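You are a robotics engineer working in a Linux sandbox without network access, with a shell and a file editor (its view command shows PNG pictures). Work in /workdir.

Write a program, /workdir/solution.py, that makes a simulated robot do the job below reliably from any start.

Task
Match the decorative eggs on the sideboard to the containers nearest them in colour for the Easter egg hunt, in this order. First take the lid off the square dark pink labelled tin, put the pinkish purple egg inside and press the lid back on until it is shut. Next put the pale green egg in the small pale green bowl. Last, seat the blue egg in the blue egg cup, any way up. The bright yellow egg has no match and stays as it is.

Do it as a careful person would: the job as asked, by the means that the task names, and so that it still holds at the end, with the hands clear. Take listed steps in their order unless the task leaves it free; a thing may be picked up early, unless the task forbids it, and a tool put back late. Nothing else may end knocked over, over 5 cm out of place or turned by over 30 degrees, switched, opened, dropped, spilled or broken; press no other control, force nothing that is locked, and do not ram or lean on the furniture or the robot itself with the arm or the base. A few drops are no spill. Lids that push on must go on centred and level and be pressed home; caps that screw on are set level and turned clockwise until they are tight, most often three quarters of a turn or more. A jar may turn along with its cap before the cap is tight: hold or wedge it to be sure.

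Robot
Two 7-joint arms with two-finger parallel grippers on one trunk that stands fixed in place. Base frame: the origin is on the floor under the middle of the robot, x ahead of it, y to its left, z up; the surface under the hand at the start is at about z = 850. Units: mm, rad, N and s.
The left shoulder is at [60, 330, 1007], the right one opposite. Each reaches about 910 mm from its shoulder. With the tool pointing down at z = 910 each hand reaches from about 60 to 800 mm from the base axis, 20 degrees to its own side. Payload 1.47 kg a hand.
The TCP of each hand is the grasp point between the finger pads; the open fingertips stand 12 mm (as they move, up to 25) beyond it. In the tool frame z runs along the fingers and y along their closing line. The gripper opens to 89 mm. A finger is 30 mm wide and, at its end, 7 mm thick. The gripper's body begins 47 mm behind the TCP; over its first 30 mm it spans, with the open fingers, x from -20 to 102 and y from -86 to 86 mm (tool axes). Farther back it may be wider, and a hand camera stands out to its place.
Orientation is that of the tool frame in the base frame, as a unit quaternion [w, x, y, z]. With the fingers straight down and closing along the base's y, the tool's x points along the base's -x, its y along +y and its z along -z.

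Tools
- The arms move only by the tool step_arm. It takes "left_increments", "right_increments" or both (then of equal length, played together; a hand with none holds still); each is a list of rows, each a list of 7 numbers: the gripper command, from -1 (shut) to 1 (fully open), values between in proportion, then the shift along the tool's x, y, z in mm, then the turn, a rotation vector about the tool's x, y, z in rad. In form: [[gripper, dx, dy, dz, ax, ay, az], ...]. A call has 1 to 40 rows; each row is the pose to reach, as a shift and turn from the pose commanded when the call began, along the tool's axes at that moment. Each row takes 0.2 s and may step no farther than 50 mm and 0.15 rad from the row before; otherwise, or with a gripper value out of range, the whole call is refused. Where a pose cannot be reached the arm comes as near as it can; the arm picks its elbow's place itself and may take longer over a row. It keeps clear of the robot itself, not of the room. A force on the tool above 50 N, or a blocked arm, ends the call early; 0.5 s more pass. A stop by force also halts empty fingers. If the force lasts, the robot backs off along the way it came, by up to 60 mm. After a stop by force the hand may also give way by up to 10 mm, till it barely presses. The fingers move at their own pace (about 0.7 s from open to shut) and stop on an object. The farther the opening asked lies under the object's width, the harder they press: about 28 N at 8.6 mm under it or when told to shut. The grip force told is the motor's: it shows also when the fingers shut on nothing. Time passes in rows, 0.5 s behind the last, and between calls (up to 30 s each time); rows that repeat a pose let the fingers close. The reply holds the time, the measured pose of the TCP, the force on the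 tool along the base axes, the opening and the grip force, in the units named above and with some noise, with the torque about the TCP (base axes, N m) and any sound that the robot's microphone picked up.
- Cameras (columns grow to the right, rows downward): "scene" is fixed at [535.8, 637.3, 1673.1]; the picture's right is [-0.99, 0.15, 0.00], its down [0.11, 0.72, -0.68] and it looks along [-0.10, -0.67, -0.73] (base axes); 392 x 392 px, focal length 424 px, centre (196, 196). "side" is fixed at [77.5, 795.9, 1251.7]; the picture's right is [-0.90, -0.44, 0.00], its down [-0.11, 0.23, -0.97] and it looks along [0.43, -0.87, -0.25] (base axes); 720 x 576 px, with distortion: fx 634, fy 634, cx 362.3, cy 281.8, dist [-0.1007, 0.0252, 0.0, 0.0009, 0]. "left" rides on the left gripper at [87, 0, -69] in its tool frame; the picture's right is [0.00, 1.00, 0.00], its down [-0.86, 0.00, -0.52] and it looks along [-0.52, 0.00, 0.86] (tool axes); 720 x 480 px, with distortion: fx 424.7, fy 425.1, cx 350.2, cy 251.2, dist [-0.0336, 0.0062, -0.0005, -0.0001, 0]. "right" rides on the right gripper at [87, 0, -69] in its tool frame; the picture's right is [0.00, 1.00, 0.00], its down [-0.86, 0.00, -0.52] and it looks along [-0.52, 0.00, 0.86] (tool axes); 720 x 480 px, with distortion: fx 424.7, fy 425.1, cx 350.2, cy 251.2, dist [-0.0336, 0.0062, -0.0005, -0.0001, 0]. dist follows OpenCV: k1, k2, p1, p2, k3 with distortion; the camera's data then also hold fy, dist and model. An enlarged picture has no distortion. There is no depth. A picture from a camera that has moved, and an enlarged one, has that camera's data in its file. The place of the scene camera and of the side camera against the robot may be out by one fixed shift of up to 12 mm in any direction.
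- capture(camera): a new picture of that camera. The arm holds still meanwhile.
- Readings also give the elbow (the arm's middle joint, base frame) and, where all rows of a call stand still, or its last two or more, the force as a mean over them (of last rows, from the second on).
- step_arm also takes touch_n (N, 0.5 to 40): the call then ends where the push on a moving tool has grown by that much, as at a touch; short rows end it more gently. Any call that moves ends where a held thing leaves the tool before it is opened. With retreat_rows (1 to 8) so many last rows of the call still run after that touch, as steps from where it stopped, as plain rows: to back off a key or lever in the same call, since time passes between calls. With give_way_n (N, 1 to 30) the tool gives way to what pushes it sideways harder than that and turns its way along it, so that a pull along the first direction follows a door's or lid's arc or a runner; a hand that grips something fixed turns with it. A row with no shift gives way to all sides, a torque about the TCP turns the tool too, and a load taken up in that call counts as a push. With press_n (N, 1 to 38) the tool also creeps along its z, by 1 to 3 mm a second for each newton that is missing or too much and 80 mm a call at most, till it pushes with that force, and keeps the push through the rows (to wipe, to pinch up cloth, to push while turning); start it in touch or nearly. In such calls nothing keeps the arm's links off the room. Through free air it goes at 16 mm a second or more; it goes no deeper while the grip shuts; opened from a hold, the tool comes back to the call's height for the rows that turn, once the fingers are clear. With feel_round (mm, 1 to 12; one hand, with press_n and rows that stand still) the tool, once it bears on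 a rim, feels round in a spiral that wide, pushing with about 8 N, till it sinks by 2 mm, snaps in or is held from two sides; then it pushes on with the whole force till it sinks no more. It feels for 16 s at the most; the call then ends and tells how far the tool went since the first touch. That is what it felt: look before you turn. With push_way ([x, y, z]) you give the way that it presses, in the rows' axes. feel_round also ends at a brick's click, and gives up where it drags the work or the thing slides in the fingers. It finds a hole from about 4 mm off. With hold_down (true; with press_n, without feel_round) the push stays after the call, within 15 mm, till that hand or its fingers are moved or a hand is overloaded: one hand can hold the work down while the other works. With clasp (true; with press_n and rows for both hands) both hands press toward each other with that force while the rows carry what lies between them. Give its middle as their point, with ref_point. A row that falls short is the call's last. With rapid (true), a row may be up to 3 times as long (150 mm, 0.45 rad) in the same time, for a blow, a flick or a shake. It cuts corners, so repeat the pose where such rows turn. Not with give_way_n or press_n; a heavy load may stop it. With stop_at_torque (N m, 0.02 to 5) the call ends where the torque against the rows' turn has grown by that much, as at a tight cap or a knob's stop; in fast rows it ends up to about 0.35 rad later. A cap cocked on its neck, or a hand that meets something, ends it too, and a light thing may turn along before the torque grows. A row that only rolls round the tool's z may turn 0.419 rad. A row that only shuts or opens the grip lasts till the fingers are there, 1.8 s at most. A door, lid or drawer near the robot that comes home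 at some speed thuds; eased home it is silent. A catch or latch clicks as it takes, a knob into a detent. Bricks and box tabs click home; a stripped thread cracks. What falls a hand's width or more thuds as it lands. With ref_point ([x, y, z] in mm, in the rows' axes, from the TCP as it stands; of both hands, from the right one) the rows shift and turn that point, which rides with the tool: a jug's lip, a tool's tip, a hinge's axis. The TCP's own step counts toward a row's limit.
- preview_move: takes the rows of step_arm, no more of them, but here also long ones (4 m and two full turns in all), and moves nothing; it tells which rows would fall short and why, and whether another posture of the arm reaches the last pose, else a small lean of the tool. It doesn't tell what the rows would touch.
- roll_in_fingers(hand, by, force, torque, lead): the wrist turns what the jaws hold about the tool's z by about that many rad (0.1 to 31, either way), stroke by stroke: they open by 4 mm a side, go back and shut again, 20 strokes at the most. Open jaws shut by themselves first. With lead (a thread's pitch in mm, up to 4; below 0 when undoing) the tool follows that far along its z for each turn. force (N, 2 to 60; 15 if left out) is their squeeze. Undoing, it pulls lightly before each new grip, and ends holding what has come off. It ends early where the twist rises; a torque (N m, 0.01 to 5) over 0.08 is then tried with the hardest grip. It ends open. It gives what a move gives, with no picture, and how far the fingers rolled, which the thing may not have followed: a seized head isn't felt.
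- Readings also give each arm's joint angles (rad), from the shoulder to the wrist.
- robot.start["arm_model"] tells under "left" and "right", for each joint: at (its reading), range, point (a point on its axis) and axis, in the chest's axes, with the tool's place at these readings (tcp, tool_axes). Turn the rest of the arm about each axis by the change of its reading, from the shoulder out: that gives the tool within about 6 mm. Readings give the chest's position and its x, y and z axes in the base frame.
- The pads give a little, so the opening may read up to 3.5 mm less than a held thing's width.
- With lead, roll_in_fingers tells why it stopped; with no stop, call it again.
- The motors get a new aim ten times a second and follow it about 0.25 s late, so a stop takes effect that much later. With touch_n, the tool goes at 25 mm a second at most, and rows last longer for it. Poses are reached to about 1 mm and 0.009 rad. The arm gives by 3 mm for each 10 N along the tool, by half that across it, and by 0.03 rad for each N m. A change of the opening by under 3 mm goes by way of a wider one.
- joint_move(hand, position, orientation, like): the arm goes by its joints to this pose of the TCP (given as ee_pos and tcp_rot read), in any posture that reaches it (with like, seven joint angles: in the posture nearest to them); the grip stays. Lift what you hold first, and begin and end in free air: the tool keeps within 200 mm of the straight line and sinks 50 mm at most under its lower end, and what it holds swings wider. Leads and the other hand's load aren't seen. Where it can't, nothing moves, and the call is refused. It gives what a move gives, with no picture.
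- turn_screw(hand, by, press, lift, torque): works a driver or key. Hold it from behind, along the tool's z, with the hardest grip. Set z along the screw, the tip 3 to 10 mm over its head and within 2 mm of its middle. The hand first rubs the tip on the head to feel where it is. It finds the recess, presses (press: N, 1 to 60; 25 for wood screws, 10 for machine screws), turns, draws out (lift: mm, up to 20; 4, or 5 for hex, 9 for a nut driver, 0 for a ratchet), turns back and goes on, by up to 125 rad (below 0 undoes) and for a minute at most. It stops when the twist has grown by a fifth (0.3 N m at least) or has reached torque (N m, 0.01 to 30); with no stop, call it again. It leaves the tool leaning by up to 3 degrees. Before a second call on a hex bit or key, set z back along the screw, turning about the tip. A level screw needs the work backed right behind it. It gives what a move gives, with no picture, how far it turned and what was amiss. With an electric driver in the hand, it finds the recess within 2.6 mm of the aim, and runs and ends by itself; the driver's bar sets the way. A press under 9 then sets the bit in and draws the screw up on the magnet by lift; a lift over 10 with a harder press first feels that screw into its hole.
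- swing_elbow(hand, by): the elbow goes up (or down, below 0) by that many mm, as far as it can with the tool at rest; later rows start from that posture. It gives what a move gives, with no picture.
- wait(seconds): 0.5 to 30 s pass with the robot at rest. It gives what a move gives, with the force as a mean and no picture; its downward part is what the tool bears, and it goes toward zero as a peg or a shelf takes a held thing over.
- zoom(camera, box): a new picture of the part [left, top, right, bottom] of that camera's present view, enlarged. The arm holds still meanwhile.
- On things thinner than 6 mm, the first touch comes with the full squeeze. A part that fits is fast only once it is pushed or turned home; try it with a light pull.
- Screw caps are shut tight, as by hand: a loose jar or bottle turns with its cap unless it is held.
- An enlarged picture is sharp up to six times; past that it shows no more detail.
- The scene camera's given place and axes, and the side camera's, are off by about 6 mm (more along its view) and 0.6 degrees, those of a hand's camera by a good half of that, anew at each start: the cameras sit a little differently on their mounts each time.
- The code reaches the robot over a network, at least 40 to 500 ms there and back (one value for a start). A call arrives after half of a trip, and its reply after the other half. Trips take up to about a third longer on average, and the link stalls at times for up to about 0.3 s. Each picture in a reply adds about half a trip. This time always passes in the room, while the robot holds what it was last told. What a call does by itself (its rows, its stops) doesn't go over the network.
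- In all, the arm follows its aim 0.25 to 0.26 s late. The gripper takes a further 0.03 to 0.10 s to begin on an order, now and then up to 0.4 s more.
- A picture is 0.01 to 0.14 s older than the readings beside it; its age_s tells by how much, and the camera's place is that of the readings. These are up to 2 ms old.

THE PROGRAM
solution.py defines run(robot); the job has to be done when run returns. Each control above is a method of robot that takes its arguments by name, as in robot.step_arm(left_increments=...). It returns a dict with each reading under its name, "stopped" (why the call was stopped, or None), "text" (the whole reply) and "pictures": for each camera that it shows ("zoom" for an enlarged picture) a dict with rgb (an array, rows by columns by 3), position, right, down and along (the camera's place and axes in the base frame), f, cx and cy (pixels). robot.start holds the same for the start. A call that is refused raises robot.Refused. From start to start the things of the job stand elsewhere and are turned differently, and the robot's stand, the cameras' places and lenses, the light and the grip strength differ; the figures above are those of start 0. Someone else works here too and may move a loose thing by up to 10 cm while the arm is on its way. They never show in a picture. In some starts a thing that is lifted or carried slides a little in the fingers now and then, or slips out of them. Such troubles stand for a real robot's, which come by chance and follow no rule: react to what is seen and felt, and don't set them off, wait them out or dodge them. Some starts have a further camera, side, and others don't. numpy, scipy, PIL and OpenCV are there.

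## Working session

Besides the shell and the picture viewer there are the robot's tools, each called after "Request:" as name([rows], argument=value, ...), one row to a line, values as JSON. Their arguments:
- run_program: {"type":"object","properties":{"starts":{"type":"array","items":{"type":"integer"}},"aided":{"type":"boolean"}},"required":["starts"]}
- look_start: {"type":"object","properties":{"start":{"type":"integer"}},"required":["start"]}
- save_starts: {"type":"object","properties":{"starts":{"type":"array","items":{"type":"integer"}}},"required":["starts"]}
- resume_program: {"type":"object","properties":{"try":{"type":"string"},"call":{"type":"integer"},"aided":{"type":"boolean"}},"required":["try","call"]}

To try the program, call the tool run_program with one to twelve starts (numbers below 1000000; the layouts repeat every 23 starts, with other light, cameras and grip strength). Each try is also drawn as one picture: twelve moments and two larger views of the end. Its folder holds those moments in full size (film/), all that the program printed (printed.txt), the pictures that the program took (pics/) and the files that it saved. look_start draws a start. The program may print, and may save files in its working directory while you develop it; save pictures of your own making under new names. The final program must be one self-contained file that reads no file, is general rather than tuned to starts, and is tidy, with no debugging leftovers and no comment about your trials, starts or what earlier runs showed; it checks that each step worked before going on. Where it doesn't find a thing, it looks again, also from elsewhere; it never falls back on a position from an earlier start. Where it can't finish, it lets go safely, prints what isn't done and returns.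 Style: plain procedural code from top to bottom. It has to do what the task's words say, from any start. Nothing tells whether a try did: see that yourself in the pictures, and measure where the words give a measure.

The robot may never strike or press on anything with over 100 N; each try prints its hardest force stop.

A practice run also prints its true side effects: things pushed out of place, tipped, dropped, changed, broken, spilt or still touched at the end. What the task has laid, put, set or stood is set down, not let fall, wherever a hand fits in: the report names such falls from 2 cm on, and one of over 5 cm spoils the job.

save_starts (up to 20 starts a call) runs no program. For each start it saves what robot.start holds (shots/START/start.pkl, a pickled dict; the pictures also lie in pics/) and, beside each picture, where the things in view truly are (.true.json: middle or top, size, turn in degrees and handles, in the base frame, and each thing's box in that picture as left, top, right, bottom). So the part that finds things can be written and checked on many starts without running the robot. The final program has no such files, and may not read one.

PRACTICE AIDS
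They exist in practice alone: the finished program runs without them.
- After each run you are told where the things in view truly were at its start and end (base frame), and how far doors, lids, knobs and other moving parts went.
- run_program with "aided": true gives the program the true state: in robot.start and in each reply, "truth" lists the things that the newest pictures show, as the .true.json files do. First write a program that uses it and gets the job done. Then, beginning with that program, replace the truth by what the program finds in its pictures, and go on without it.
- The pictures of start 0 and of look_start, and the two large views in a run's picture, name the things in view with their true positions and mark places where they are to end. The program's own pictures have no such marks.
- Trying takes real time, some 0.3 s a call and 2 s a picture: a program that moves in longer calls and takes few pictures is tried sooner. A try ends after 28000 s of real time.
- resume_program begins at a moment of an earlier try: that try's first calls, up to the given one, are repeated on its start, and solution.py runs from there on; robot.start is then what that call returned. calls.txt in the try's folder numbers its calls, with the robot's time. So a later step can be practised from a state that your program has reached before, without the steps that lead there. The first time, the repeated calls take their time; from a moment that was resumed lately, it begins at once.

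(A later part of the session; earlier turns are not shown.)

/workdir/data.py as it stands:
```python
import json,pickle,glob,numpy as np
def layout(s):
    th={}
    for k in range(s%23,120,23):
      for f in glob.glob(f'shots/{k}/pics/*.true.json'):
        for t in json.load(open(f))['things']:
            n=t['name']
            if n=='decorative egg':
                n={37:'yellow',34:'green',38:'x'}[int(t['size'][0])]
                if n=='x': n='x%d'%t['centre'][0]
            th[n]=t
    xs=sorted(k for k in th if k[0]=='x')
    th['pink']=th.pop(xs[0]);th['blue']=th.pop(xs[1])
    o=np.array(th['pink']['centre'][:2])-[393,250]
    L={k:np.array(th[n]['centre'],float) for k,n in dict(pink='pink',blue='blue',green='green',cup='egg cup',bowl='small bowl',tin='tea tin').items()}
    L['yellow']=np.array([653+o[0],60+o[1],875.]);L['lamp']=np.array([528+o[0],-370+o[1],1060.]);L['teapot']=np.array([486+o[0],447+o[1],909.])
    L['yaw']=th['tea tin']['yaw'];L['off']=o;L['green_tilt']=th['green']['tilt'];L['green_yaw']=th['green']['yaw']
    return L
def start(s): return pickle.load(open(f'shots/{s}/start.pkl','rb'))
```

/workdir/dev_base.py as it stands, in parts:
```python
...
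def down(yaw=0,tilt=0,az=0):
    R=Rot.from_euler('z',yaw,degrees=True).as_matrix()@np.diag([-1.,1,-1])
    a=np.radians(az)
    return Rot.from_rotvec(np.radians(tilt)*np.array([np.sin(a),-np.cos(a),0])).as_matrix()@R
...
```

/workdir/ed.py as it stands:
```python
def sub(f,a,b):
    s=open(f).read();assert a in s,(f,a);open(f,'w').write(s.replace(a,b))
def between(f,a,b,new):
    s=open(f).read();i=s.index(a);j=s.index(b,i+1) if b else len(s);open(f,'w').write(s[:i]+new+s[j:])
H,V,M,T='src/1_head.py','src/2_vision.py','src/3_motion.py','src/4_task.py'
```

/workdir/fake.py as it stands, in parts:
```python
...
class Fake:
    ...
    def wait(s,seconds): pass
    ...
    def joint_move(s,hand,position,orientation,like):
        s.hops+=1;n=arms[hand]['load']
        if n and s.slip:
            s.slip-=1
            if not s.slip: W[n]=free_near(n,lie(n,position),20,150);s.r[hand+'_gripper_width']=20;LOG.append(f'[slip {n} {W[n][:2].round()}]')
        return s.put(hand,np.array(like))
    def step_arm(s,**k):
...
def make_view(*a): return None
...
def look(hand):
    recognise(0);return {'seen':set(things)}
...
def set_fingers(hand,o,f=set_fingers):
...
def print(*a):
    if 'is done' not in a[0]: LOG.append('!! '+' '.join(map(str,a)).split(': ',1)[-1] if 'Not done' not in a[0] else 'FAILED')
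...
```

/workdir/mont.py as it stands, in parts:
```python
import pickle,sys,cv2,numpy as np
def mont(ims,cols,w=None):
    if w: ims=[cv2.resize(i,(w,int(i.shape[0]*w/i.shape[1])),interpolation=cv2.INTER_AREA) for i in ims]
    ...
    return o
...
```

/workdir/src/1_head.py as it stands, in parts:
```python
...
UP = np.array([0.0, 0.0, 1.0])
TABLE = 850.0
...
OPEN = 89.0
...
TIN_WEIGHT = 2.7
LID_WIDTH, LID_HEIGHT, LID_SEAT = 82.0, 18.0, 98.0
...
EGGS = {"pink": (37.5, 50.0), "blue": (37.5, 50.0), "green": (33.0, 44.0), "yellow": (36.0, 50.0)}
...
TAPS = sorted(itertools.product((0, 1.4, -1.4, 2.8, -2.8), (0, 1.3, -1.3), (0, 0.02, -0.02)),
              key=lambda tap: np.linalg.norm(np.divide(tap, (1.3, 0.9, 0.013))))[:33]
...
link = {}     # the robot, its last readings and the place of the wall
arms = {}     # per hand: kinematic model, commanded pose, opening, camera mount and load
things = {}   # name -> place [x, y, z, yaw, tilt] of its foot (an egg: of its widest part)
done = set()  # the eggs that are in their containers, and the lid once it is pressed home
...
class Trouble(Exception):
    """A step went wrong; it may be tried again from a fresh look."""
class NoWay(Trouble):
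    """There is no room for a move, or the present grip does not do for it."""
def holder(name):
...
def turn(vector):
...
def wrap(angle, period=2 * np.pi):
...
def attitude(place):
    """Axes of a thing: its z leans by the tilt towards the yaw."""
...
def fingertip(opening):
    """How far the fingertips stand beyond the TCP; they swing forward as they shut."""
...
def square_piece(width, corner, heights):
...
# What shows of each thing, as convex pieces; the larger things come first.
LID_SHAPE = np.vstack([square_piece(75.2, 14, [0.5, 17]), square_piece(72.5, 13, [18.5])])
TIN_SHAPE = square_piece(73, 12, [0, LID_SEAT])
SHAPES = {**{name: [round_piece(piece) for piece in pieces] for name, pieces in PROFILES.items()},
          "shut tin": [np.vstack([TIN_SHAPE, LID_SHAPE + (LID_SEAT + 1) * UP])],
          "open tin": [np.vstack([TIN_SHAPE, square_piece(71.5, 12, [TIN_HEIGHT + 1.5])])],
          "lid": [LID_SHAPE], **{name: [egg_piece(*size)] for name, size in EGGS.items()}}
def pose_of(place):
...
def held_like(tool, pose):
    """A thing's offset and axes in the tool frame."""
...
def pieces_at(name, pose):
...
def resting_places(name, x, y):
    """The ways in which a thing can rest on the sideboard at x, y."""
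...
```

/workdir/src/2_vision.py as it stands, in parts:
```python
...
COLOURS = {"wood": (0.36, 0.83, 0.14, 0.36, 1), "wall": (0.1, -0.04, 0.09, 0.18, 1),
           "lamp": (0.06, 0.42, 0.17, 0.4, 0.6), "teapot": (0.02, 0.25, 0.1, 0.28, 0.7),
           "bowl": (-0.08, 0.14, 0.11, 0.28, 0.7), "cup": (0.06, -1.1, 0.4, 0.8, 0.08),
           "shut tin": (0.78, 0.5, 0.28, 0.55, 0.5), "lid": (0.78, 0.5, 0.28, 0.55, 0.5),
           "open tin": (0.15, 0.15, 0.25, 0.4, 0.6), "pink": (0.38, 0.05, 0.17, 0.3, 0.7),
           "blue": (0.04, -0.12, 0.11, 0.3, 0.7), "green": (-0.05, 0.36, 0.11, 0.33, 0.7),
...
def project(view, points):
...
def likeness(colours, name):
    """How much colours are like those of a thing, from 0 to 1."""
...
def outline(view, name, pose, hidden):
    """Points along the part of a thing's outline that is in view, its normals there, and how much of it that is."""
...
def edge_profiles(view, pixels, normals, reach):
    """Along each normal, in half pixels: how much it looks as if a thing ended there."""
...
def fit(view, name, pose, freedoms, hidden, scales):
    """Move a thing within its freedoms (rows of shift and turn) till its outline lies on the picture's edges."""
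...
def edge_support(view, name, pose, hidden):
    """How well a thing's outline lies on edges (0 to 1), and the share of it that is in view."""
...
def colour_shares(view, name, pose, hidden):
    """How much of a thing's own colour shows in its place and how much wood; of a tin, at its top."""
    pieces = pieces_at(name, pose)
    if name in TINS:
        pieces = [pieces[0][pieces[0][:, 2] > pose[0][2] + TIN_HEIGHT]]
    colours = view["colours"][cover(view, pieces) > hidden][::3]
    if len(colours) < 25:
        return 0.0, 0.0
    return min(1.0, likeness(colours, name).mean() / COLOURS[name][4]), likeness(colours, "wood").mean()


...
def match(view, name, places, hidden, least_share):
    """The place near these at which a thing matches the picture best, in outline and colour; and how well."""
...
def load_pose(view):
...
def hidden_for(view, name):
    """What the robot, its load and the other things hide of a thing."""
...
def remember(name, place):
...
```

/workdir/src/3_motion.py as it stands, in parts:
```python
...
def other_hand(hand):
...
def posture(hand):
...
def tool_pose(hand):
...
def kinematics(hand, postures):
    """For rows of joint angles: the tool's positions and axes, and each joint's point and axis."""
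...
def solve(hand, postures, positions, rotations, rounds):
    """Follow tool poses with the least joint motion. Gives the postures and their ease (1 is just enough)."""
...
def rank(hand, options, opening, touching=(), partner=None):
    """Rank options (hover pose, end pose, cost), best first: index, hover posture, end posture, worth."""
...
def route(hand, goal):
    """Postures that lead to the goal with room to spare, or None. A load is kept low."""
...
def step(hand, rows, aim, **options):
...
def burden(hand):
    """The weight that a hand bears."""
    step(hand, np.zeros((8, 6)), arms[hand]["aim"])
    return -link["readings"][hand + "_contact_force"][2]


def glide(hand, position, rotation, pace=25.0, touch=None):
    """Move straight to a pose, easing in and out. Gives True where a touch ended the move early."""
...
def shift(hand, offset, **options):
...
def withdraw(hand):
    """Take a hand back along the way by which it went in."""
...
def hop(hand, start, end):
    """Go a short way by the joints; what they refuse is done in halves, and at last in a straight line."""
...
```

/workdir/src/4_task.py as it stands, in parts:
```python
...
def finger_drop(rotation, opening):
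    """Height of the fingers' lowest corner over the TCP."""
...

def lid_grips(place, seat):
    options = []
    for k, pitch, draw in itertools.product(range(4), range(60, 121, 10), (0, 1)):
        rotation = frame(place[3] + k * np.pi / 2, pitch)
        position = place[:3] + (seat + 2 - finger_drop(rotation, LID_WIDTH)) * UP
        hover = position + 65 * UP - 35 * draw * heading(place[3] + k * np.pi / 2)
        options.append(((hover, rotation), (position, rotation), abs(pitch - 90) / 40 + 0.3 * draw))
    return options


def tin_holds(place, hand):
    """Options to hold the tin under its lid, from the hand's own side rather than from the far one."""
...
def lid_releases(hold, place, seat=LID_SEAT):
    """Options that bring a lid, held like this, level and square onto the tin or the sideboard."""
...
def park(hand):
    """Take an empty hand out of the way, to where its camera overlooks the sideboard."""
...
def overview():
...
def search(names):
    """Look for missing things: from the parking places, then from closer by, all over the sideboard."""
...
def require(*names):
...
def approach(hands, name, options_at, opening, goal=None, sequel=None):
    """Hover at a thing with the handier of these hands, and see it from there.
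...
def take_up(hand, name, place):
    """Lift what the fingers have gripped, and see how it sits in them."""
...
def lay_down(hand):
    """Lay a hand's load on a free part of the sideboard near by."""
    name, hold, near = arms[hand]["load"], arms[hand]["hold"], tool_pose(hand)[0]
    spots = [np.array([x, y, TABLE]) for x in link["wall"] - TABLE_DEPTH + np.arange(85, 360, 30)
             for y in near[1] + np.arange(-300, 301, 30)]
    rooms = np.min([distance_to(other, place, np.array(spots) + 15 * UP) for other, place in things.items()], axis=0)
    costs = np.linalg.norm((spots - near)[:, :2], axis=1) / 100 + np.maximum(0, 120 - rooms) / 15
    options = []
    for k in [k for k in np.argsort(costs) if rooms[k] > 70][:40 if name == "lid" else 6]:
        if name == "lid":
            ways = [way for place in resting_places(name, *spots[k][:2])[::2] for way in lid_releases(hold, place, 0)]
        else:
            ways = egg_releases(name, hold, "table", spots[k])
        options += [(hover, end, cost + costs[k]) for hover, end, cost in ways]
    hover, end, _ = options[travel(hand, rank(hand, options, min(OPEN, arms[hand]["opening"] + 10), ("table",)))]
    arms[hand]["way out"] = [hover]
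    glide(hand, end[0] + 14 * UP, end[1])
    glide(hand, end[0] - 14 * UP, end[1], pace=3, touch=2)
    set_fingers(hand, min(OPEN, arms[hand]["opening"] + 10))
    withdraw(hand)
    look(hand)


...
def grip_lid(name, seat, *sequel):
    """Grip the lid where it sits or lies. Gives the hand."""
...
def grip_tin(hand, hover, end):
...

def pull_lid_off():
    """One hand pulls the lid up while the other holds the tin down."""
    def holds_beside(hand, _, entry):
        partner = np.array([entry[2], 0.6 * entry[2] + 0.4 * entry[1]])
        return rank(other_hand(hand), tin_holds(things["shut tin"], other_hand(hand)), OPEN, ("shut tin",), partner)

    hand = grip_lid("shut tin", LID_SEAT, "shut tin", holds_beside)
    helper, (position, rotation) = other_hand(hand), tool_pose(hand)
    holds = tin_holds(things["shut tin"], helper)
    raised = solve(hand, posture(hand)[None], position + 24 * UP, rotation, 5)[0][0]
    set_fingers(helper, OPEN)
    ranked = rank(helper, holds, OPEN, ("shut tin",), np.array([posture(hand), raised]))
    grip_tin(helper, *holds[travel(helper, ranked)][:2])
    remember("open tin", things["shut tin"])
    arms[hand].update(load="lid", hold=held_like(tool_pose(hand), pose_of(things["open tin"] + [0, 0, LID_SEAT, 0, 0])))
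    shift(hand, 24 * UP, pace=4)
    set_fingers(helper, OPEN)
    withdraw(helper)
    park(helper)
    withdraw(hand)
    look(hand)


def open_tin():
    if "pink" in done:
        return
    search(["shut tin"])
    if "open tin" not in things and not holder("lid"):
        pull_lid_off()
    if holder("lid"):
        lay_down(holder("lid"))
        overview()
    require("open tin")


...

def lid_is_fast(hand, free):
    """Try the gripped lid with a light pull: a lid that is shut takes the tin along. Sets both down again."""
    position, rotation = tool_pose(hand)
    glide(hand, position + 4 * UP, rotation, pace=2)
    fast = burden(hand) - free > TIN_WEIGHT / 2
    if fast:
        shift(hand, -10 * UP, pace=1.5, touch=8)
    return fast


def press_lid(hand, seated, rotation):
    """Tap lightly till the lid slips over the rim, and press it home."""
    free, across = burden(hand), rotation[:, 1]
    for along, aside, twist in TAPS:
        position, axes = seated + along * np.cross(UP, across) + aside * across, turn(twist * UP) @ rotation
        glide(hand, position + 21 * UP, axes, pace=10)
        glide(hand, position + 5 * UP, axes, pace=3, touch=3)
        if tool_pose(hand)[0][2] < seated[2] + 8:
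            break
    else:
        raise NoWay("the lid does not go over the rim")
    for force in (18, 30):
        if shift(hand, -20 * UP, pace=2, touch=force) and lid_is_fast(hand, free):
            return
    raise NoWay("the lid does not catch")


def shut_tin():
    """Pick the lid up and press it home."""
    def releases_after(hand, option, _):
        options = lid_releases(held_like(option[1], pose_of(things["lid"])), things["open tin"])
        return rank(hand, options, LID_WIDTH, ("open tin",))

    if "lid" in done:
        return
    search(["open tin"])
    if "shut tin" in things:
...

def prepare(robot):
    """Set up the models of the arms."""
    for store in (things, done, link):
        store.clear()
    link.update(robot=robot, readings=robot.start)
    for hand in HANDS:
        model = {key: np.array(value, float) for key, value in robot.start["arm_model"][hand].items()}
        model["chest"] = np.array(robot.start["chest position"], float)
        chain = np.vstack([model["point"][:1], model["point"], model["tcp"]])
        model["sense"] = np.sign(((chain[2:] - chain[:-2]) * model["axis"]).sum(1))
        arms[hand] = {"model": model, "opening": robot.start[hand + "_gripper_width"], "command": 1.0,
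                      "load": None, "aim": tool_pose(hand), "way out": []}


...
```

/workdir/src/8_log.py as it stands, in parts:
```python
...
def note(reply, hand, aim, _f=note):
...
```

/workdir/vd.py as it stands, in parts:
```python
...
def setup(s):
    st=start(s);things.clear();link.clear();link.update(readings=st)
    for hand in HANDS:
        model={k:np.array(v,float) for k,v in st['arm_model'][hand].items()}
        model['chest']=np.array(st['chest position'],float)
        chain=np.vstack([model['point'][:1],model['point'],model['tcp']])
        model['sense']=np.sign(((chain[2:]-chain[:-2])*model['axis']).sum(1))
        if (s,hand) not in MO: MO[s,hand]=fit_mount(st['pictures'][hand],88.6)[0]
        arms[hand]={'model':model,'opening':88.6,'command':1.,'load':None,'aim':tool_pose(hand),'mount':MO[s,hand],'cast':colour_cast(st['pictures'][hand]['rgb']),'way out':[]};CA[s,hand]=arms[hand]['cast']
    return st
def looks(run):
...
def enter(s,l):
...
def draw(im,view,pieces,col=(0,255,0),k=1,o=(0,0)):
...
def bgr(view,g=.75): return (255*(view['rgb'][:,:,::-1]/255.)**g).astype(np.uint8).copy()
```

```bash
cd /workdir && cat > t_one.py <<'E'
exec(open('vd.py').read())
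# t_one.py name RUN:idx ... : match details of one thing in given looks
name=sys.argv[1];ims=[]
for a in sys.argv[2:]:
    run,i=a.split(':');s,L=looks(run);setup(s);l=L[int(i)];enter(s,l);v=make_view(l['hand'],l['pic']);im=bgr(v)
    if l['hold'] is not None: arms[l['hand']]['hold']=l['hold']
    hid=hidden_for(v,name);im[hid>0]=im[hid>0]//2+[60,0,0]
    p=things.get(name,l['after'].get(name))
    if p is not None:
        q,f=match(v,name,[p,*resting_places(name,*p[:2])] if name in EGGS else [p],hid,.45)
        draw(im,v,pieces_at(name,pose_of(p)),(0,0,255));draw(im,v,pieces_at(name,pose_of(f)))
        print(a,'q %.2f'%q,f-p,'support/share',np.array(edge_support(v,name,pose_of(f),hid)),'own/wood',np.array(colour_shares(v,name,pose_of(f),hid)))
    ims.append(im)
n=len(ims);c=2 if n>1 else 1
while len(ims)%c: ims.append(0*ims[0])
cv2.imwrite('view/one.jpg',np.vstack([np.hstack(ims[i:i+c]) for i in range(0,len(ims),c)]))
E
python3 t_one.py cup 018_start6:29 018_start6:32 018_start6:35 018_start6:39; grep -n 'approach.*hold' runs/018_start6/log.txt | tail -3
```

```text
018_start6:29 q 0.48 [2.23 0.16 0.   0.   0.  ] support/share [0.82 0.68] own/wood [0.58 0.  ]
018_start6:32 q 0.49 [-1.34  1.94  0.    0.    0.  ] support/share [0.96 0.66] own/wood [0.5 0. ]
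018_start6:35 q 0.31 [-3.53 -1.02  0.    0.    0.  ] support/share [0.99 0.49] own/wood [0.31 0.  ]
018_start6:39 q 0.44 [-0.81 -0.69  0.    0.    0.  ] support/share [0.99 0.51] own/wood [0.44 0.  ]
221: 397.1 LOOK 61 l approach bowl0 teap1 yell5 hold [ 0.9 -0.  12.5] d [-0.1 -0.   0. ] [-0.  0. -0.]
232: 413.3 LOOK 65 l approach bowl1 teap1 yell5 hold [ 0.9 -0.  12.5] d [ 0.  0. -0.] [0. 0. 0.]
243: 429.8 LOOK 69 l approach bowl3 teap1 cup0 yell4 hold [ 1.  -0.  12.5] d [ 0. -0. -0.] [-0. -0.  0.]
```

View /workdir/view/one.jpg

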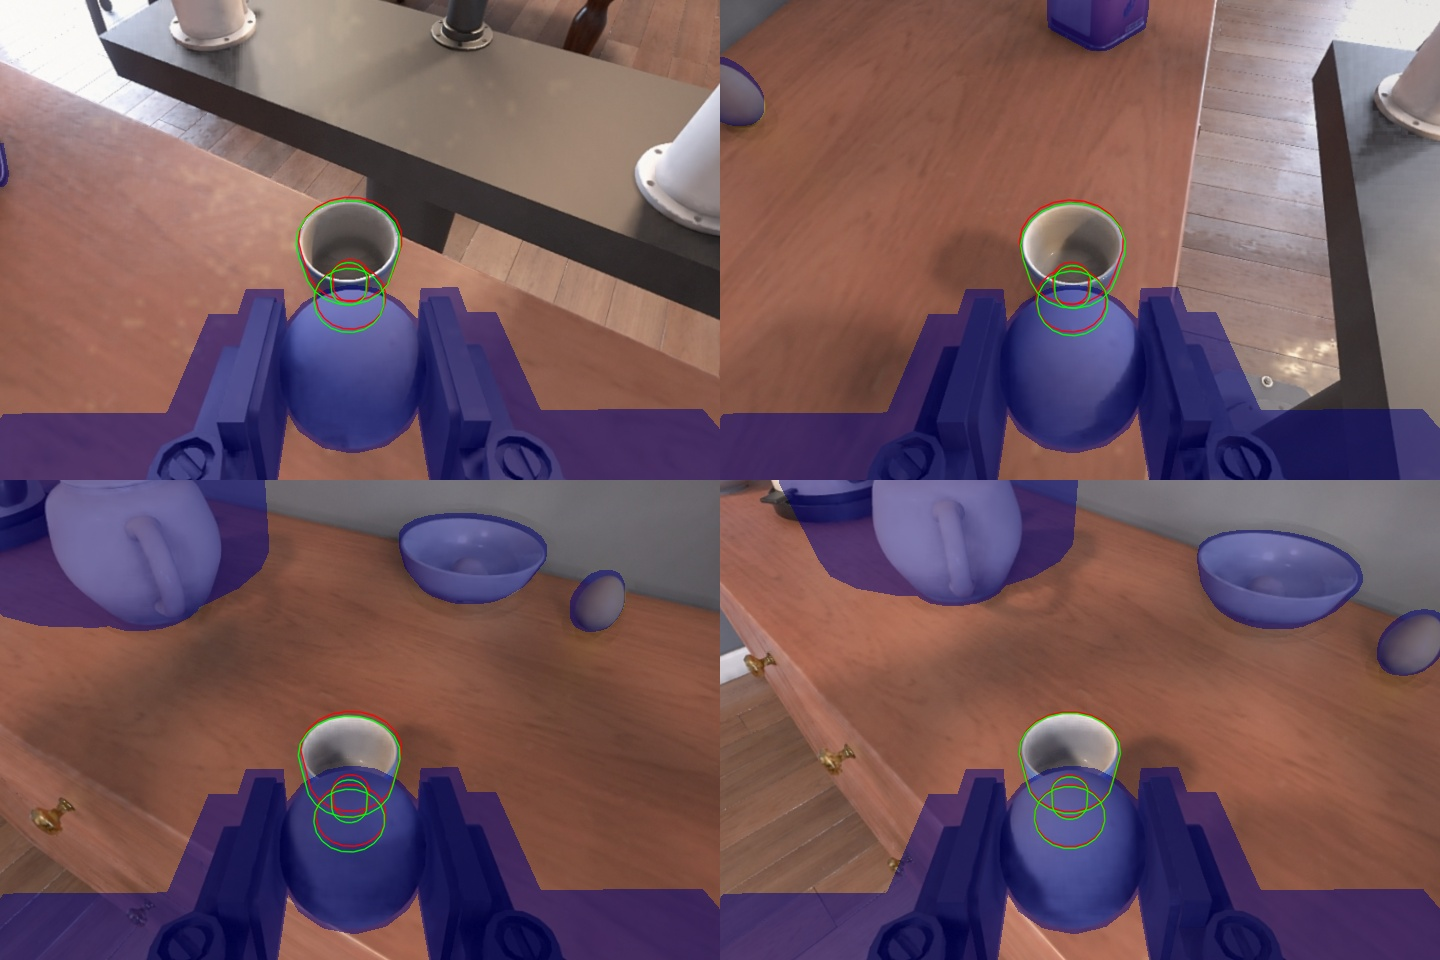

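```bash
cd /workdir && cat > t_tap.py <<'E'
exec(open('vd.py').read())
import re
# where the lid went on, against the first aim, in (along, across); and truth-based errors of tin and hold
R=[]
for run in sys.argv[1:]:
    s,L=looks(run);lines=open(f'runs/{run}/log.txt').read().split('\n')
    for i,l in enumerate(L):
        h=l['hand']
        if l['why']=='approach' and l['arms'][h]['load']=='lid' and 'open tin' in l['seen']:
            k=next(j for j,x in enumerate(lines) if f'LOOK {i} ' in x);taps=[]
            for x in lines[k+1:]:
                m=re.search(r'\[(.*?)\] e \[(.*?)\]',x)
                if 'burden' in x and not taps: continue
                if not('press_lid' in x or 'set_lid_on' in x or 'feel_for_rim' in x): break
                taps.append((np.array(m[1].split(),float),np.array(m[2].split(),float),'stopped' in x or 'snap' in x))
            if not taps: continue
            link['readings']=l['readings'];p,A=tool_pose(h);ac=A[:,1];al=np.cross(UP,ac);B=np.array([al,ac])
            first=taps[0][0]-taps[0][1];ok=[n for n in range(1,len(taps),2) if not taps[n][2]]
            T={t['name']:t for t in l['truth'] or []};o=''
            if 'lid' in T and 'tea tin' in T:
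                e1=B@(l['after']['open tin'][:3]-T['tea tin']['centre']*np.array([1,1,0])-[0,0,850]);hc=p+A@(l['hold'][0]+9*l['hold'][1][:,2]);e2=hc-T['lid']['centre']
                o=f"tin err {e1} lid err {B@e2} z {e2[2]:.1f} yaw {np.degrees(wrap(l['after']['open tin'][3]-np.radians(T['tea tin']['yaw']),np.pi/2)):.1f} lidyaw {np.degrees(wrap(np.arctan2((A@l['hold'][1])[1,0],(A@l['hold'][1])[0,0])-np.radians(T['lid']['yaw']),np.pi/2)):.1f}"
            n=ok[0] if ok else None
            print(run,h[0],'hold',l['hold'][0],'tap',n and n//2+1,n and B@(taps[n][0]-first),n and TAPS[n//2][2],o)
            if n: R.append(B@(taps[n][0]-first))
print(np.mean(R,0),np.std(R,0))
E
python3 t_tap.py 018_start{7,3,4,5,6,8,9,10} 017_start{1,2}
```

```text
018_start7 r hold [ 1.21 -0.4  17.  ] tap 5 [-0.07 -1.48] 0 tin err [1.14 1.76] lid err [1.2  0.38] z -0.3 yaw -0.5 lidyaw -0.4
018_start3 r hold [ 2.05 -0.2  16.7 ] tap 2 [0.78 0.2 ] 0 tin err [-0.65  0.22] lid err [0.83 0.15] z 0.1 yaw -0.4 lidyaw -0.4
018_start4 r hold [ 2.07 -0.29 18.1 ] tap 1 [0.12 1.39] 0 tin err [0.1  0.91] lid err [ 0.9  -0.44] z 0.4 yaw -0.1 lidyaw -0.9
018_start5 r hold [ 4.34  0.03 23.4 ] tap 1 [-0.44  0.48] 0 tin err [0.97 0.16] lid err [0.29 0.31] z -1.0 yaw -1.0 lidyaw 0.5
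018_start6 r hold [ 4.58  0.93 22.94] tap 3 [-2.19 -0.81] 0 tin err [-0.84  0.65] lid err [0.53 0.72] z -0.3 yaw -0.8 lidyaw -0.1
018_start8 r hold [ 0.83  0.73 17.2 ] tap 8 [1.   0.75] 0 tin err [-0.65 -0.08] lid err [1.19 0.98] z -0.0 yaw 0.0 lidyaw 0.4
018_start9 r hold [ 1.55  0.   16.5 ] tap 2 [ 1.65 -0.09] 0 tin err [-0.84 -0.41] lid err [ 1.39 -0.25] z 0.1 yaw 0.3 lidyaw 0.3
018_start10 r hold [ 3.81 -0.22 18.58] tap 13 [1.54 0.74] -0.02 tin err [-0.38  0.01] lid err [ 1.26 -0.16] z -0.3 yaw 0.8 lidyaw -0.8
017_start1 r hold [ 3.21  0.49 18.57] tap 4 [0.7  1.17] 0 tin err [ 0.05 -0.01] lid err [1.15 0.21] z 0.5 yaw -0.1 lidyaw 0.2
017_start2 r hold [ 2.61  0.34 16.8 ] tap 4 [ 1.43 -0.79] 0 tin err [-0.47  0.97] lid err [1.68 0.14] z 0.2 yaw 0.7 lidyaw -0.6
[0.45 0.16] [1.11 0.89]
```

```bash
cd /workdir && cat > /tmp/h.py <<'E'
exec(open('vd.py').read())
ims=[]
for run in ('018_start7','018_start9','018_start10','018_start3'):
    s,L=looks(run);setup(s);l=L[16];enter(s,l);v=make_view(l['hand'],l['pic']);arms[l['hand']]['hold']=l['hold']
    k=2;o=np.array([170,180]);im=cv2.resize(bgr(v)[180:480,170:530],None,fx=k,fy=k,interpolation=cv2.INTER_CUBIC)
    pts,n,_=outline(v,'lid',load_pose(v),v['robot'])
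    for p in project(v,pts): cv2.circle(im,tuple(np.round(((p-o+.5)*k-.5)*16).astype(int)),14,(0,255,0),-1,cv2.LINE_AA,4)
    ims.append(im)
cv2.imwrite('view/one.jpg',np.vstack([np.hstack(ims[:2]),np.hstack(ims[2:])]))
E
python3 /tmp/h.py
```

```text
(no output)
```

View /workdir/view/one.jpg

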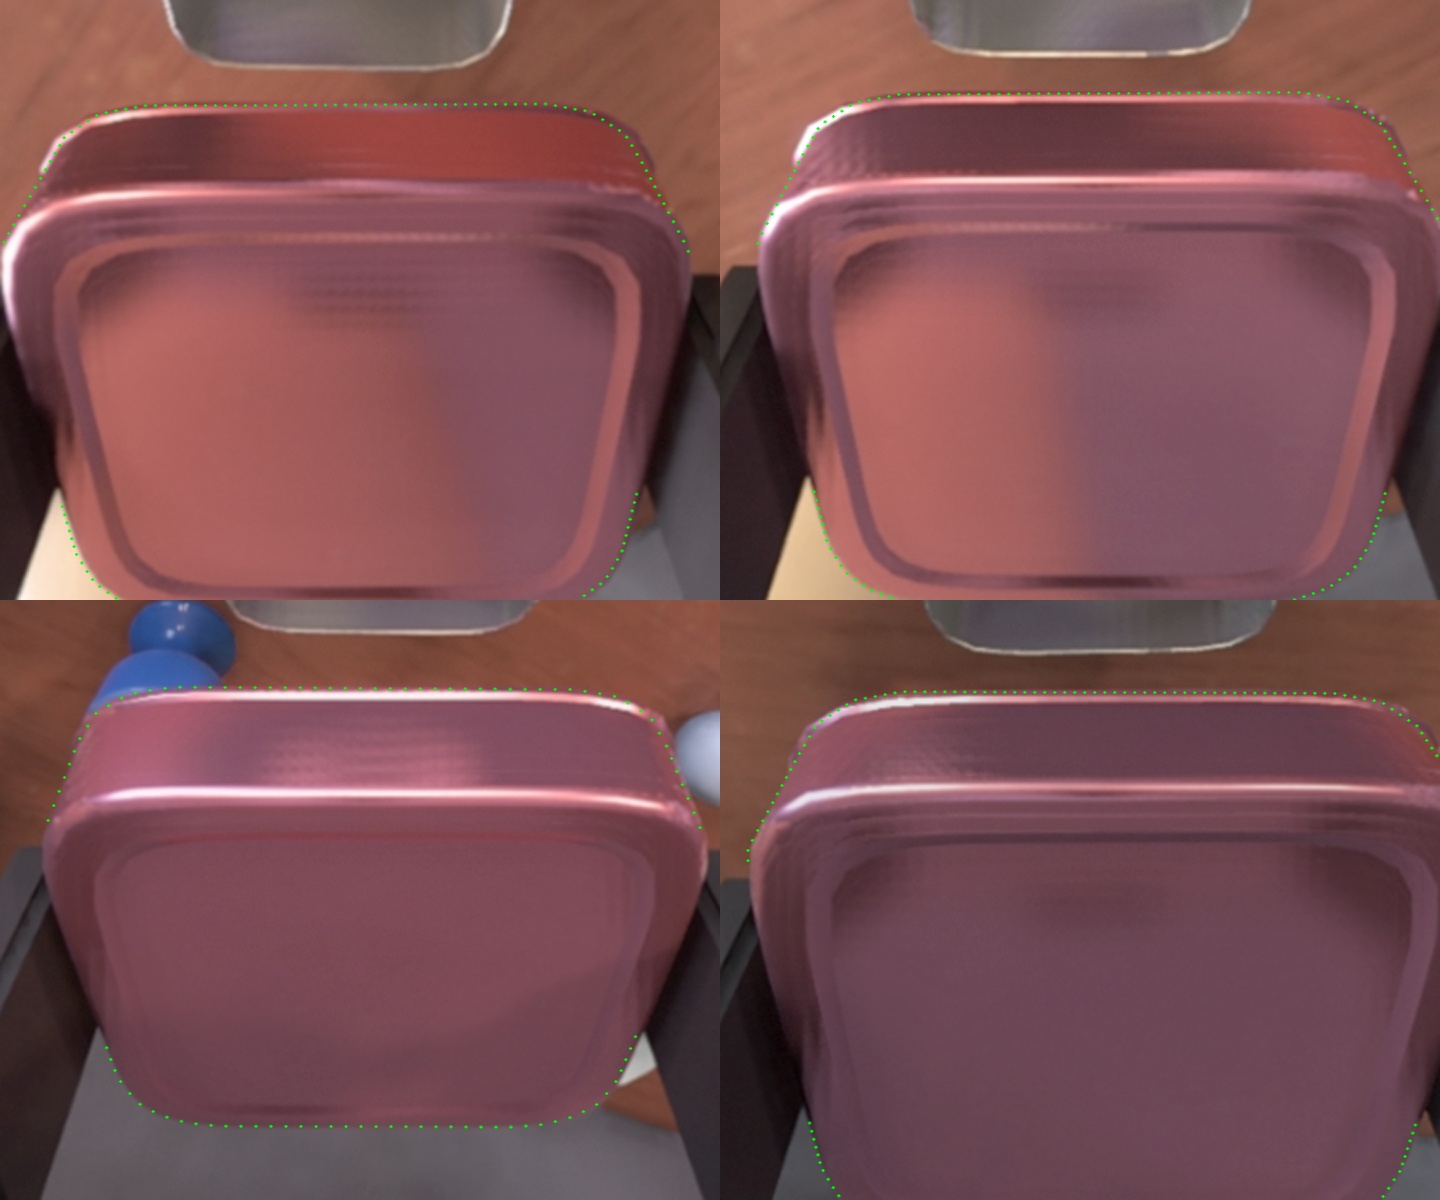

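```bash
cd /workdir && cat > t_shape2.py <<'E'
exec(open('vd.py').read())
def shapes(p): SHAPES['lid']=[np.vstack([square_piece(p['w0'],p['c0'],[p['z0']]),square_piece(p['w1'],p['c1'],[p['z1']]),square_piece(p['w2'],p['c1']-1,[p['z2']])])]
P=dict(w0=77,c0=14,z0=.7,w1=74.7,c1=14,z1=17,w2=72.5,z2=18.5)
cases=[]
for run in sys.argv[1:]:
    s,L=looks(run);setup(s)
    for i,l in enumerate(L[:17]):
        enter(s,l);T={t['name']:t for t in l['truth']};h=l['hand']
        if 'lid' not in T: continue
        c=np.array(T['lid']['centre']);v=make_view(h,l['pic'])
        if arms[h]['load']=='lid':
            pose=load_pose(v);cases.append([run,i,'held',v,v['robot'],c,pose,np.kron(np.eye(2),v['tool'][1].T)[[0,1]]*[[3],[1]]])
        elif 'lid' in l['seen'] and np.linalg.norm(v['position']-c)<260:
            things['lid']=l['after']['lid'];cases.append([run,i,'table',v,hidden_for(v,'lid'),c,pose_of(things['lid']),np.array([[3,0,0,0,0,0],[0,3,0,0,0,0],[0,0,0,0,0,.04]])])
def score(c):
    pts,nr,_=outline(c[3],'lid',c[6],c[4]);return edge_profiles(c[3],project(c[3],pts),nr,1)[:,1:4].mean()
def report():
    for kind in('held','table'):
        E=[]
        for c in cases:
            if c[2]==kind: e=c[3]['tool'][1][:,1];d=c[6][0]+9*c[6][1][:,2]-c[5];E.append([d@np.cross(UP,e),d@e,score(c)])
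        print(kind,len(E),np.mean(E,0),np.std(E,0))
for it in range(3):
    shapes(P)
    for c in cases: c[6]=fit(c[3],'lid',c[6],c[7],c[4],(.5,.2,.1,.05))
    print(P);report()
    for k in P:
        vals=P[k]+np.arange(-1,1.1,.25)*(2 if k[0]=='c' else 1);sc=[]
        for x in vals: shapes({**P,k:x});sc.append(np.mean([score(c) for c in cases]))
        P[k]=float(vals[np.argmax(sc)])
print(P)
E
time python3 t_shape2.py 018_start{7,3,4,5,6,8,9,10} 017_start{1,2,7}
```

```text
{'w0': 77, 'c0': 14, 'z0': 0.7, 'w1': 74.7, 'c1': 14, 'z1': 17, 'w2': 72.5, 'z2': 18.5}
held 33 [0.31 0.09 0.46] [0.97 0.73 0.09]
table 25 [-0.17  0.16  0.57] [0.67 1.04 0.06]
{'w0': 77.0, 'c0': 14.0, 'z0': 0.7, 'w1': 75.45, 'c1': 15.0, 'z1': 17.25, 'w2': 71.5, 'z2': 18.5}
held 33 [0.37 0.17 0.48] [1.16 0.8  0.09]
table 25 [0.01 0.04 0.64] [0.62 0.91 0.07]
{'w0': 77.0, 'c0': 14.0, 'z0': 0.7, 'w1': 75.7, 'c1': 15.0, 'z1': 17.25, 'w2': 70.5, 'z2': 18.5}
held 33 [0.36 0.19 0.48] [1.18 0.8  0.09]
table 25 [0.01 0.03 0.65] [0.65 0.91 0.08]
{'w0': 77.0, 'c0': 14.0, 'z0': 0.7, 'w1': 75.7, 'c1': 15.0, 'z1': 17.25, 'w2': 70.0, 'z2': 17.5}
real	0m13.058s
user	0m12.881s
sys	0m0.772s
```

```bash
cd /workdir && cp solution.py /tmp/sol_keep.py && cat > solution.py <<'E'
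import numpy as np
def run(robot):
    r=robot.step_arm(right_increments=[[1,0,0,0,0,0,0]]*8)
    print([k for k in r]);print('\n'.join(l for l in r['text'].split('\n') if 'force' in l or 'mean' in l))
    A=[robot.step_arm(right_increments=[[1,0,0,0,0,0,0]]*8)['right_contact_force'] for _ in range(12)]
    print('step8',np.mean(A,0).round(2),np.std(A,0).round(2))
    for s in (1,3):
        R=[robot.wait(seconds=s) for _ in range(12)];A=[r['right_contact_force'] for r in R]
        print('wait',s,np.mean(A,0).round(2),np.std(A,0).round(2))
    print([k for k in R[0]]);print('\n'.join(l for l in R[0]['text'].split('\n') if 'force' in l or 'mean' in l))
E
```

```text
(no output)
```

Request:
run_program(starts=[4], aided=true)

```text
start 4: the program ran to its end; ended at 97 s after 37 calls; force stops 0; side effects: none; picture: runs/019_start4/film.png
truly, at the start (base frame, mm): tea tin middle [449.0, -229.0, 906.0], turned -3.0 degrees; decorative egg middle [443.0, 150.0, 868.0], turned 180.0 degrees; decorative egg middle [607.0, -220.0, 872.0], turned 166.0 degrees; small bowl middle [695.0, 88.0, 873.0], turned -134.0 degrees; decorative egg middle [513.0, 50.0, 868.0], turned 180.0 degrees; egg cup middle [615.0, -59.0, 881.0], turned -101.0 degrees; lid middle [449.0, -229.0, 957.0], turned -3.0 degrees; table lamp switch middle [494.0, -470.0, 942.0], slid to -0.0 (shut 0.0, open 2.0); table lamp middle [578.0, -470.0, 1060.0], turned -90.0 degrees
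truly, at the end (base frame, mm): tea tin middle [449.0, -229.0, 906.0], turned -3.0 degrees; decorative egg middle [443.0, 150.0, 868.0], turned 180.0 degrees; decorative egg middle [607.0, -220.0, 872.0], turned 166.0 degrees; small bowl middle [695.0, 88.0, 873.0], turned -134.0 degrees; decorative egg middle [513.0, 50.0, 868.0], turned 180.0 degrees; egg cup middle [615.0, -59.0, 881.0], turned -101.0 degrees; lid middle [449.0, -229.0, 957.0], turned -3.0 degrees; table lamp switch middle [494.0, -470.0, 942.0], slid to -0.0 (shut 0.0, open 2.0); table lamp middle [578.0, -470.0, 1060.0], turned -90.0 degrees
truly, parts that move: table lamp switch slides from 0 (shut) to 2 (open) mm: -0 at the start, -0 to -0 on the way, -0 at the end
['stopped', 'text', 'clock', 'left_ee_pos', 'left_tcp_rot', 'left_contact_force', 'left_mean force', 'left_ft_torque', 'left_gripper_width', 'left_grasp_force', 'left_joint angles', 'left_elbow', 'right_ee_pos', 'right_tcp_rot', 'right_contact_force', 'right_mean force', 'right_ft_torque', 'right_gripper_width', 'right_grasp_force', 'right_joint angles', 'right_elbow', "right joints allow a turn about the tool's z of", 'chest position', 'chest axes', 'truth', 'pictures']
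left_contact_force: [0.2, 0.1, -0.1]
left_mean force: [0.07, -0.01, -0.15]
left_grasp_force: 0.1
right_contact_force: [0.4, 0.2, -0.1]
right_mean force: [0.03, -0.33, -0.15]
right_grasp_force: 0.1
step8 [-0.16 -0.06 -0.16] [0.22 0.38 0.32]
wait 1 [ 0.08 -0.02  0.16] [0.58 0.39 0.35]
wait 3 [-0.03  0.14  0.  ] [0.42 0.31 0.38]
['stopped', 'text', 'clock', 'left_ee_pos', 'left_tcp_rot', 'left_contact_force', 'left_mean force', 'left_ft_torque', 'left_gripper_width', 'left_grasp_force', 'left_joint angles', 'left_elbow', 'right_ee_pos', 'right_tcp_rot', 'right_contact_force', 'right_mean force', 'right_ft_torque', 'right_gripper_width', 'right_grasp_force', 'right_joint angles', 'right_elbow', 'chest position', 'chest axes', 'truth', 'pictures']
left_contact_force: [0.1, -0.3, 0.4]
left_mean force: [0.06, -0.03, 0.12]
left_grasp_force: 0.0
right_contact_force: [0.1, 0.2, -0.1]
right_mean force: [-0.11, 0.03, 0.01]
right_grasp_force: 0.1
```

```bash
cd /workdir && cat > /tmp/e2.py <<'E'
exec(open('ed.py').read())
sub(H,'LID_SHAPE = np.vstack([square_piece(75.2, 14, [0.5, 17]), square_piece(72.5, 13, [18.5])])',
 'LID_SHAPE = np.vstack([square_piece(77.2, 14, [0.7]), square_piece(75.5, 15, [17.2]), square_piece(71, 14, [18.3])])')
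sub(V,'''    return min(1.0, likeness(colours, name).mean() / COLOURS[name][4]), likeness(colours, "wood").mean()
''','''    # The cup is white inside, and at times only its inside shows.
    own = np.clip(likeness(colours, name).mean() / COLOURS[name][4], 0.7 * (name == "cup"), 1)
    return own, likeness(colours, "wood").mean()
''')
sub(M,'''    step(hand, np.zeros((8, 6)), arms[hand]["aim"])
    return -link["readings"][hand + "_contact_force"][2]
''','''    step(hand, np.zeros((12, 6)), arms[hand]["aim"])
    return -link["readings"][hand + "_mean force"][2]
''')
between(M,'def hop',None,'''def hop(hand, goal):
    """Go a short way by the joints; what they refuse is done in halves, and at last in a straight line."""
    position, rotation = (part[0] for part in kinematics(hand, goal[None])[:2])
    x, y, z, w = Rotation.from_matrix(rotation).as_quat().tolist()
    try:
        reply = link["robot"].joint_move(hand=hand, position=position.tolist(), orientation=[w, x, y, z],
                                         like=goal.tolist())
    except link["robot"].Refused:
        if abs(goal - posture(hand)).max() > 0.3:
            hop(hand, (posture(hand) + goal) / 2)
            hop(hand, goal)
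        else:
            glide(hand, position, rotation)
        return
    if note(reply, hand, (position, rotation)):
        raise Trouble(f"the {hand} hand was stopped on its way")


def go_along(hand, chain):
    """Follow a route. Gives False where the arm has strayed from it on the way."""
    for start, end in zip(chain, chain[1:]):
        stops = np.linspace(start, end, 2 + int(abs(end - start)[:6].max() / 0.7))
        for here, there in zip(stops, stops[1:]):
            if abs(posture(hand) - here).max() > 0.3:
                return False
            hop(hand, there)
    return True


def travel(hand, ranked):
    """Go to the hover posture of the best ranked option that has a route; gives the option's index."""
    for index, goal, _, _ in ranked[:6] * 2:
        chain = route(hand, goal)
        if chain is not None and go_along(hand, chain):
            return index
    raise NoWay(f"the {hand} arm has no free way")
''')
sub(T,'''    glide(hand, end[0] + 14 * UP, end[1])
    glide(hand, end[0] - 14 * UP, end[1], pace=3, touch=2)
''','''    glide(hand, end[0] - 20 * UP, end[1], pace=4, touch=2)
''')
between(T,'def pull_lid_off','def open_tin','''def lid_is_fast(hand, free):
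    """Lift the gripped lid a little: a lid that is shut takes the tin along, and is then set down again."""
    shift(hand, 5 * UP, pace=2)
    fast = burden(hand) - free > TIN_WEIGHT / 2
    if fast:
        shift(hand, -40 * UP, pace=2, touch=5)
    return fast


def pull_lid_off():
    """One hand pulls the lid up while the other holds the tin down. Gives the hand with the lid."""
    def holds_beside(hand, _, entry):
        partner = np.array([entry[2], 0.6 * entry[2] + 0.4 * entry[1]])
        return rank(other_hand(hand), tin_holds(things["shut tin"], other_hand(hand)), OPEN, ("shut tin",), partner)

    hand = grip_lid("shut tin", LID_SEAT, "shut tin", holds_beside)
    helper, (position, rotation) = other_hand(hand), tool_pose(hand)
    holds = tin_holds(things["shut tin"], helper)
    raised = solve(hand, posture(hand)[None], position + 28 * UP, rotation, 5)[0][0]
    set_fingers(helper, OPEN)
    ranked = rank(helper, holds, OPEN, ("shut tin",), np.array([posture(hand), raised]))
    grip_tin(helper, *holds[travel(helper, ranked)][:2])
    shift(hand, 23 * UP, pace=4)
    set_fingers(helper, OPEN)
    if link["readings"][hand + "_gripper_width"] < LID_WIDTH - 5 or lid_is_fast(hand, 0.0):
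        raise Trouble("the lid does not come off")
    remember("open tin", things["shut tin"])
    arms[hand].update(load="lid", hold=held_like((position, rotation), lid_pose(things["open tin"])))
    withdraw(helper)
    park(helper)
    withdraw(hand)
    look(hand)
    return hand


''')
sub(T,'''def lid_grips(place, seat):''','''def lid_pose(tin):
    return tin[:3] + LID_SEAT * UP, attitude(tin)


def lid_grips(place, seat):''')
between(T,'def lid_is_fast(hand, free):\n    """Try','def prepare','''def set_lid_on():
    """Pick the lid up, and tap lightly till it slips over the tin's rim. Gives the hand."""
    def releases_after(hand, option, _):
        options = lid_releases(held_like(option[1], pose_of(things["lid"])), things["open tin"])
        return rank(hand, options, LID_WIDTH, ("open tin",))

    if not holder("lid"):
        take_up(grip_lid("lid", 0, "open tin", releases_after), "lid", things.pop("lid"))
    hand = holder("lid")
    seated, rotation = approach((hand,), "open tin", lambda tin: lid_releases(arms[hand]["hold"], tin), LID_WIDTH)[1]
    arms[hand]["way out"].append((seated + 30 * UP, rotation))
    for along, across, twist in TAPS:
        position = seated + along * np.cross(UP, rotation[:, 1]) + across * rotation[:, 1]
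        glide(hand, position + 21 * UP, turn(twist * UP) @ rotation, pace=10)
        shift(hand, -16 * UP, pace=3, touch=3)
        if tool_pose(hand)[0][2] < seated[2] + 8:
            arms[hand]["load"] = None
            remember("shut tin", things["open tin"])
            return hand
    raise NoWay("the lid does not go over the rim")


def press_on_top(hand):
    """Let go of the lid, press on its middle with the shut fingers, and grip it again."""
    position, rotation = tool_pose(hand)
    top = things["shut tin"][:3] + (LID_SEAT + LID_HEIGHT) * UP
    over = top - fingertip(0) * rotation[:, 2] * [1, 1, 0] + (20 - finger_drop(rotation, 0)) * UP
    set_fingers(hand, OPEN)
    glide(hand, over, rotation)
    set_fingers(hand, 0)
    shift(hand, -35 * UP, pace=2, touch=25)
    glide(hand, over, rotation)
    set_fingers(hand, OPEN)
    position[2] = TABLE + LID_SEAT + 2 - finger_drop(rotation, LID_WIDTH)
    close_on_lid(hand, position, rotation)


def shut_tin():
    """Set the lid on the tin, press it home and try it with a light pull."""
    if "lid" in done:
        return
    search(["open tin"])
    hand = grip_lid("shut tin", LID_SEAT) if "shut tin" in things else set_lid_on()
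    shift(hand, -13 * UP, pace=2, touch=16)
    if not lid_is_fast(hand):
        shift(hand, -12 * UP, pace=2, touch=3)
        press_on_top(hand)
        if not lid_is_fast(hand):
            raise Trouble("the lid does not catch")
    set_fingers(hand, OPEN)
    withdraw(hand)
    look(hand)
    overview()
    require("shut tin")
    done.add("lid")


''')
E
python3 /tmp/e2.py && sed -n '/^def grip_lid/,/^def within_reach/p' src/4_task.py; grep -h burden runs/018_start*/log.txt | cut -c1-100 | head -3
```

```text
def grip_lid(name, seat, *sequel):
    """Grip the lid where it sits or lies. Gives the hand."""
    hand, end = approach(HANDS, name, lambda place: lid_grips(place, seat), OPEN, *sequel)
    arms[hand]["way out"].append((end[0] + 28 * UP, end[1]))
    glide(hand, *arms[hand]["way out"][-1])
    if glide(hand, *end, touch=4):
        raise Trouble("a finger came down on the lid")
    grasp(hand, "lid", LID_WIDTH - 5, LID_WIDTH + 3)
    return hand


def grip_tin(hand, hover, end):
    arms[hand]["way out"] = [hover]
    if glide(hand, *end, touch=4):
        raise Trouble("a finger met the tin")
    grasp(hand, "tin", TIN_WIDTH - 4, TIN_WIDTH + 3)


def lid_is_fast(hand, free):
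    """Lift the gripped lid a little: a lid that is shut takes the tin along, and is then set down again."""
    shift(hand, 5 * UP, pace=2)
    fast = burden(hand) - free > TIN_WEIGHT / 2
    if fast:
        shift(hand, -40 * UP, pace=2, touch=5)
    return fast


def pull_lid_off():
    """One hand pulls the lid up while the other holds the tin down. Gives the hand with the lid."""
    def holds_beside(hand, _, entry):
        partner = np.array([entry[2], 0.6 * entry[2] + 0.4 * entry[1]])
        return rank(other_hand(hand), tin_holds(things["shut tin"], other_hand(hand)), OPEN, ("shut tin",), partner)

    hand = grip_lid("shut tin", LID_SEAT, "shut tin", holds_beside)
    helper, (position, rotation) = other_hand(hand), tool_pose(hand)
    holds = tin_holds(things["shut tin"], helper)
    raised = solve(hand, posture(hand)[None], position + 28 * UP, rotation, 5)[0][0]
    set_fingers(helper, OPEN)
    ranked = rank(helper, holds, OPEN, ("shut tin",), np.array([posture(hand), raised]))
    grip_tin(helper, *holds[travel(helper, ranked)][:2])
    shift(hand, 23 * UP, pace=4)
    set_fingers(helper, OPEN)
    if link["readings"][hand + "_gripper_width"] < LID_WIDTH - 5 or lid_is_fast(hand, 0.0):
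        raise Trouble("the lid does not come off")
    remember("open tin", things["shut tin"])
    arms[hand].update(load="lid", hold=held_like((position, rotation), lid_pose(things["open tin"])))
    withdraw(helper)
    park(helper)
    withdraw(hand)
    look(hand)
    return hand


def open_tin():
    if "pink" in done:
        return
    search(["shut tin"])
    if "open tin" not in things and not holder("lid"):
        pull_lid_off()
    if holder("lid"):
        lay_down(holder("lid"))
        overview()
    require("open tin")


def within_reach(name):
 112.6 72 burden r [ 426.  -104.4 1067.6] e [-0.3  0.1  0.1] F [-0.7 -0.1 -0.2] w 81.7
 159.6 101 burden r [ 404.  -114.6  970. ] e [-1.  -0.4 -0.8] F [ 0.4 -0.5 -3.1] w 81.7
 143.2 75 burden r [ 389.1 -148.5 1059.8] e [ 0.3 -0.1 -0. ] F [ 0.7 -0.4 -0.1] w 81.5
```

```bash
cd /workdir && python3 - <<'E'
import re,glob,numpy as np
for f in sorted(glob.glob('runs/01[78]_*/log.txt')):
    D={}
    for x in open(f):
        m=re.search(r'(park|approach|pick_egg|grip_lid) ([lr]) .* F \[(.*?)\] w (\S+)',x)
        if m: D.setdefault((m[2],m[1]=='park'),[]).append(float(m[3].split()[2]))
    print(f[5:16],' '.join(f'{k[0]}{int(k[1])} {np.mean(v):.2f}/{np.std(v):.2f}' for k,v in sorted(D.items())))
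E
```

```text
017_start1/ l0 0.03/0.44 l1 -0.09/0.39 r0 0.10/0.49 r1 -0.02/0.52
017_start2/ l0 -0.11/0.39 l1 0.51/0.47 r0 -0.07/0.53 r1 -0.11/0.40
017_start7/ l1 -0.18/0.37 r0 -0.11/0.45 r1 -0.28/0.36
018_start10 l0 -0.01/0.43 l1 -0.12/0.44 r0 0.03/0.58 r1 -0.06/0.48
018_start3/ l0 -0.25/0.56 l1 0.15/0.36 r0 -0.12/0.35 r1 -0.22/0.22
018_start4/ l1 0.02/0.46 r0 -0.02/0.56 r1 0.09/0.29
018_start5/ l0 -0.02/0.51 l1 0.00/0.45 r0 -0.02/0.59 r1 -0.06/0.60
018_start6/ l0 -0.13/0.46 l1 -0.16/0.27 r0 -0.18/0.44 r1 0.04/0.50
018_start7/ l1 -0.04/0.34 r0 0.01/0.55 r1 0.12/0.44
018_start8/ l1 0.22/0.35 r0 -0.31/0.89 r1 0.10/0.15
018_start9/ l0 -0.11/0.48 l1 -0.04/0.38 r0 -0.00/0.37 r1 0.08/0.22
```

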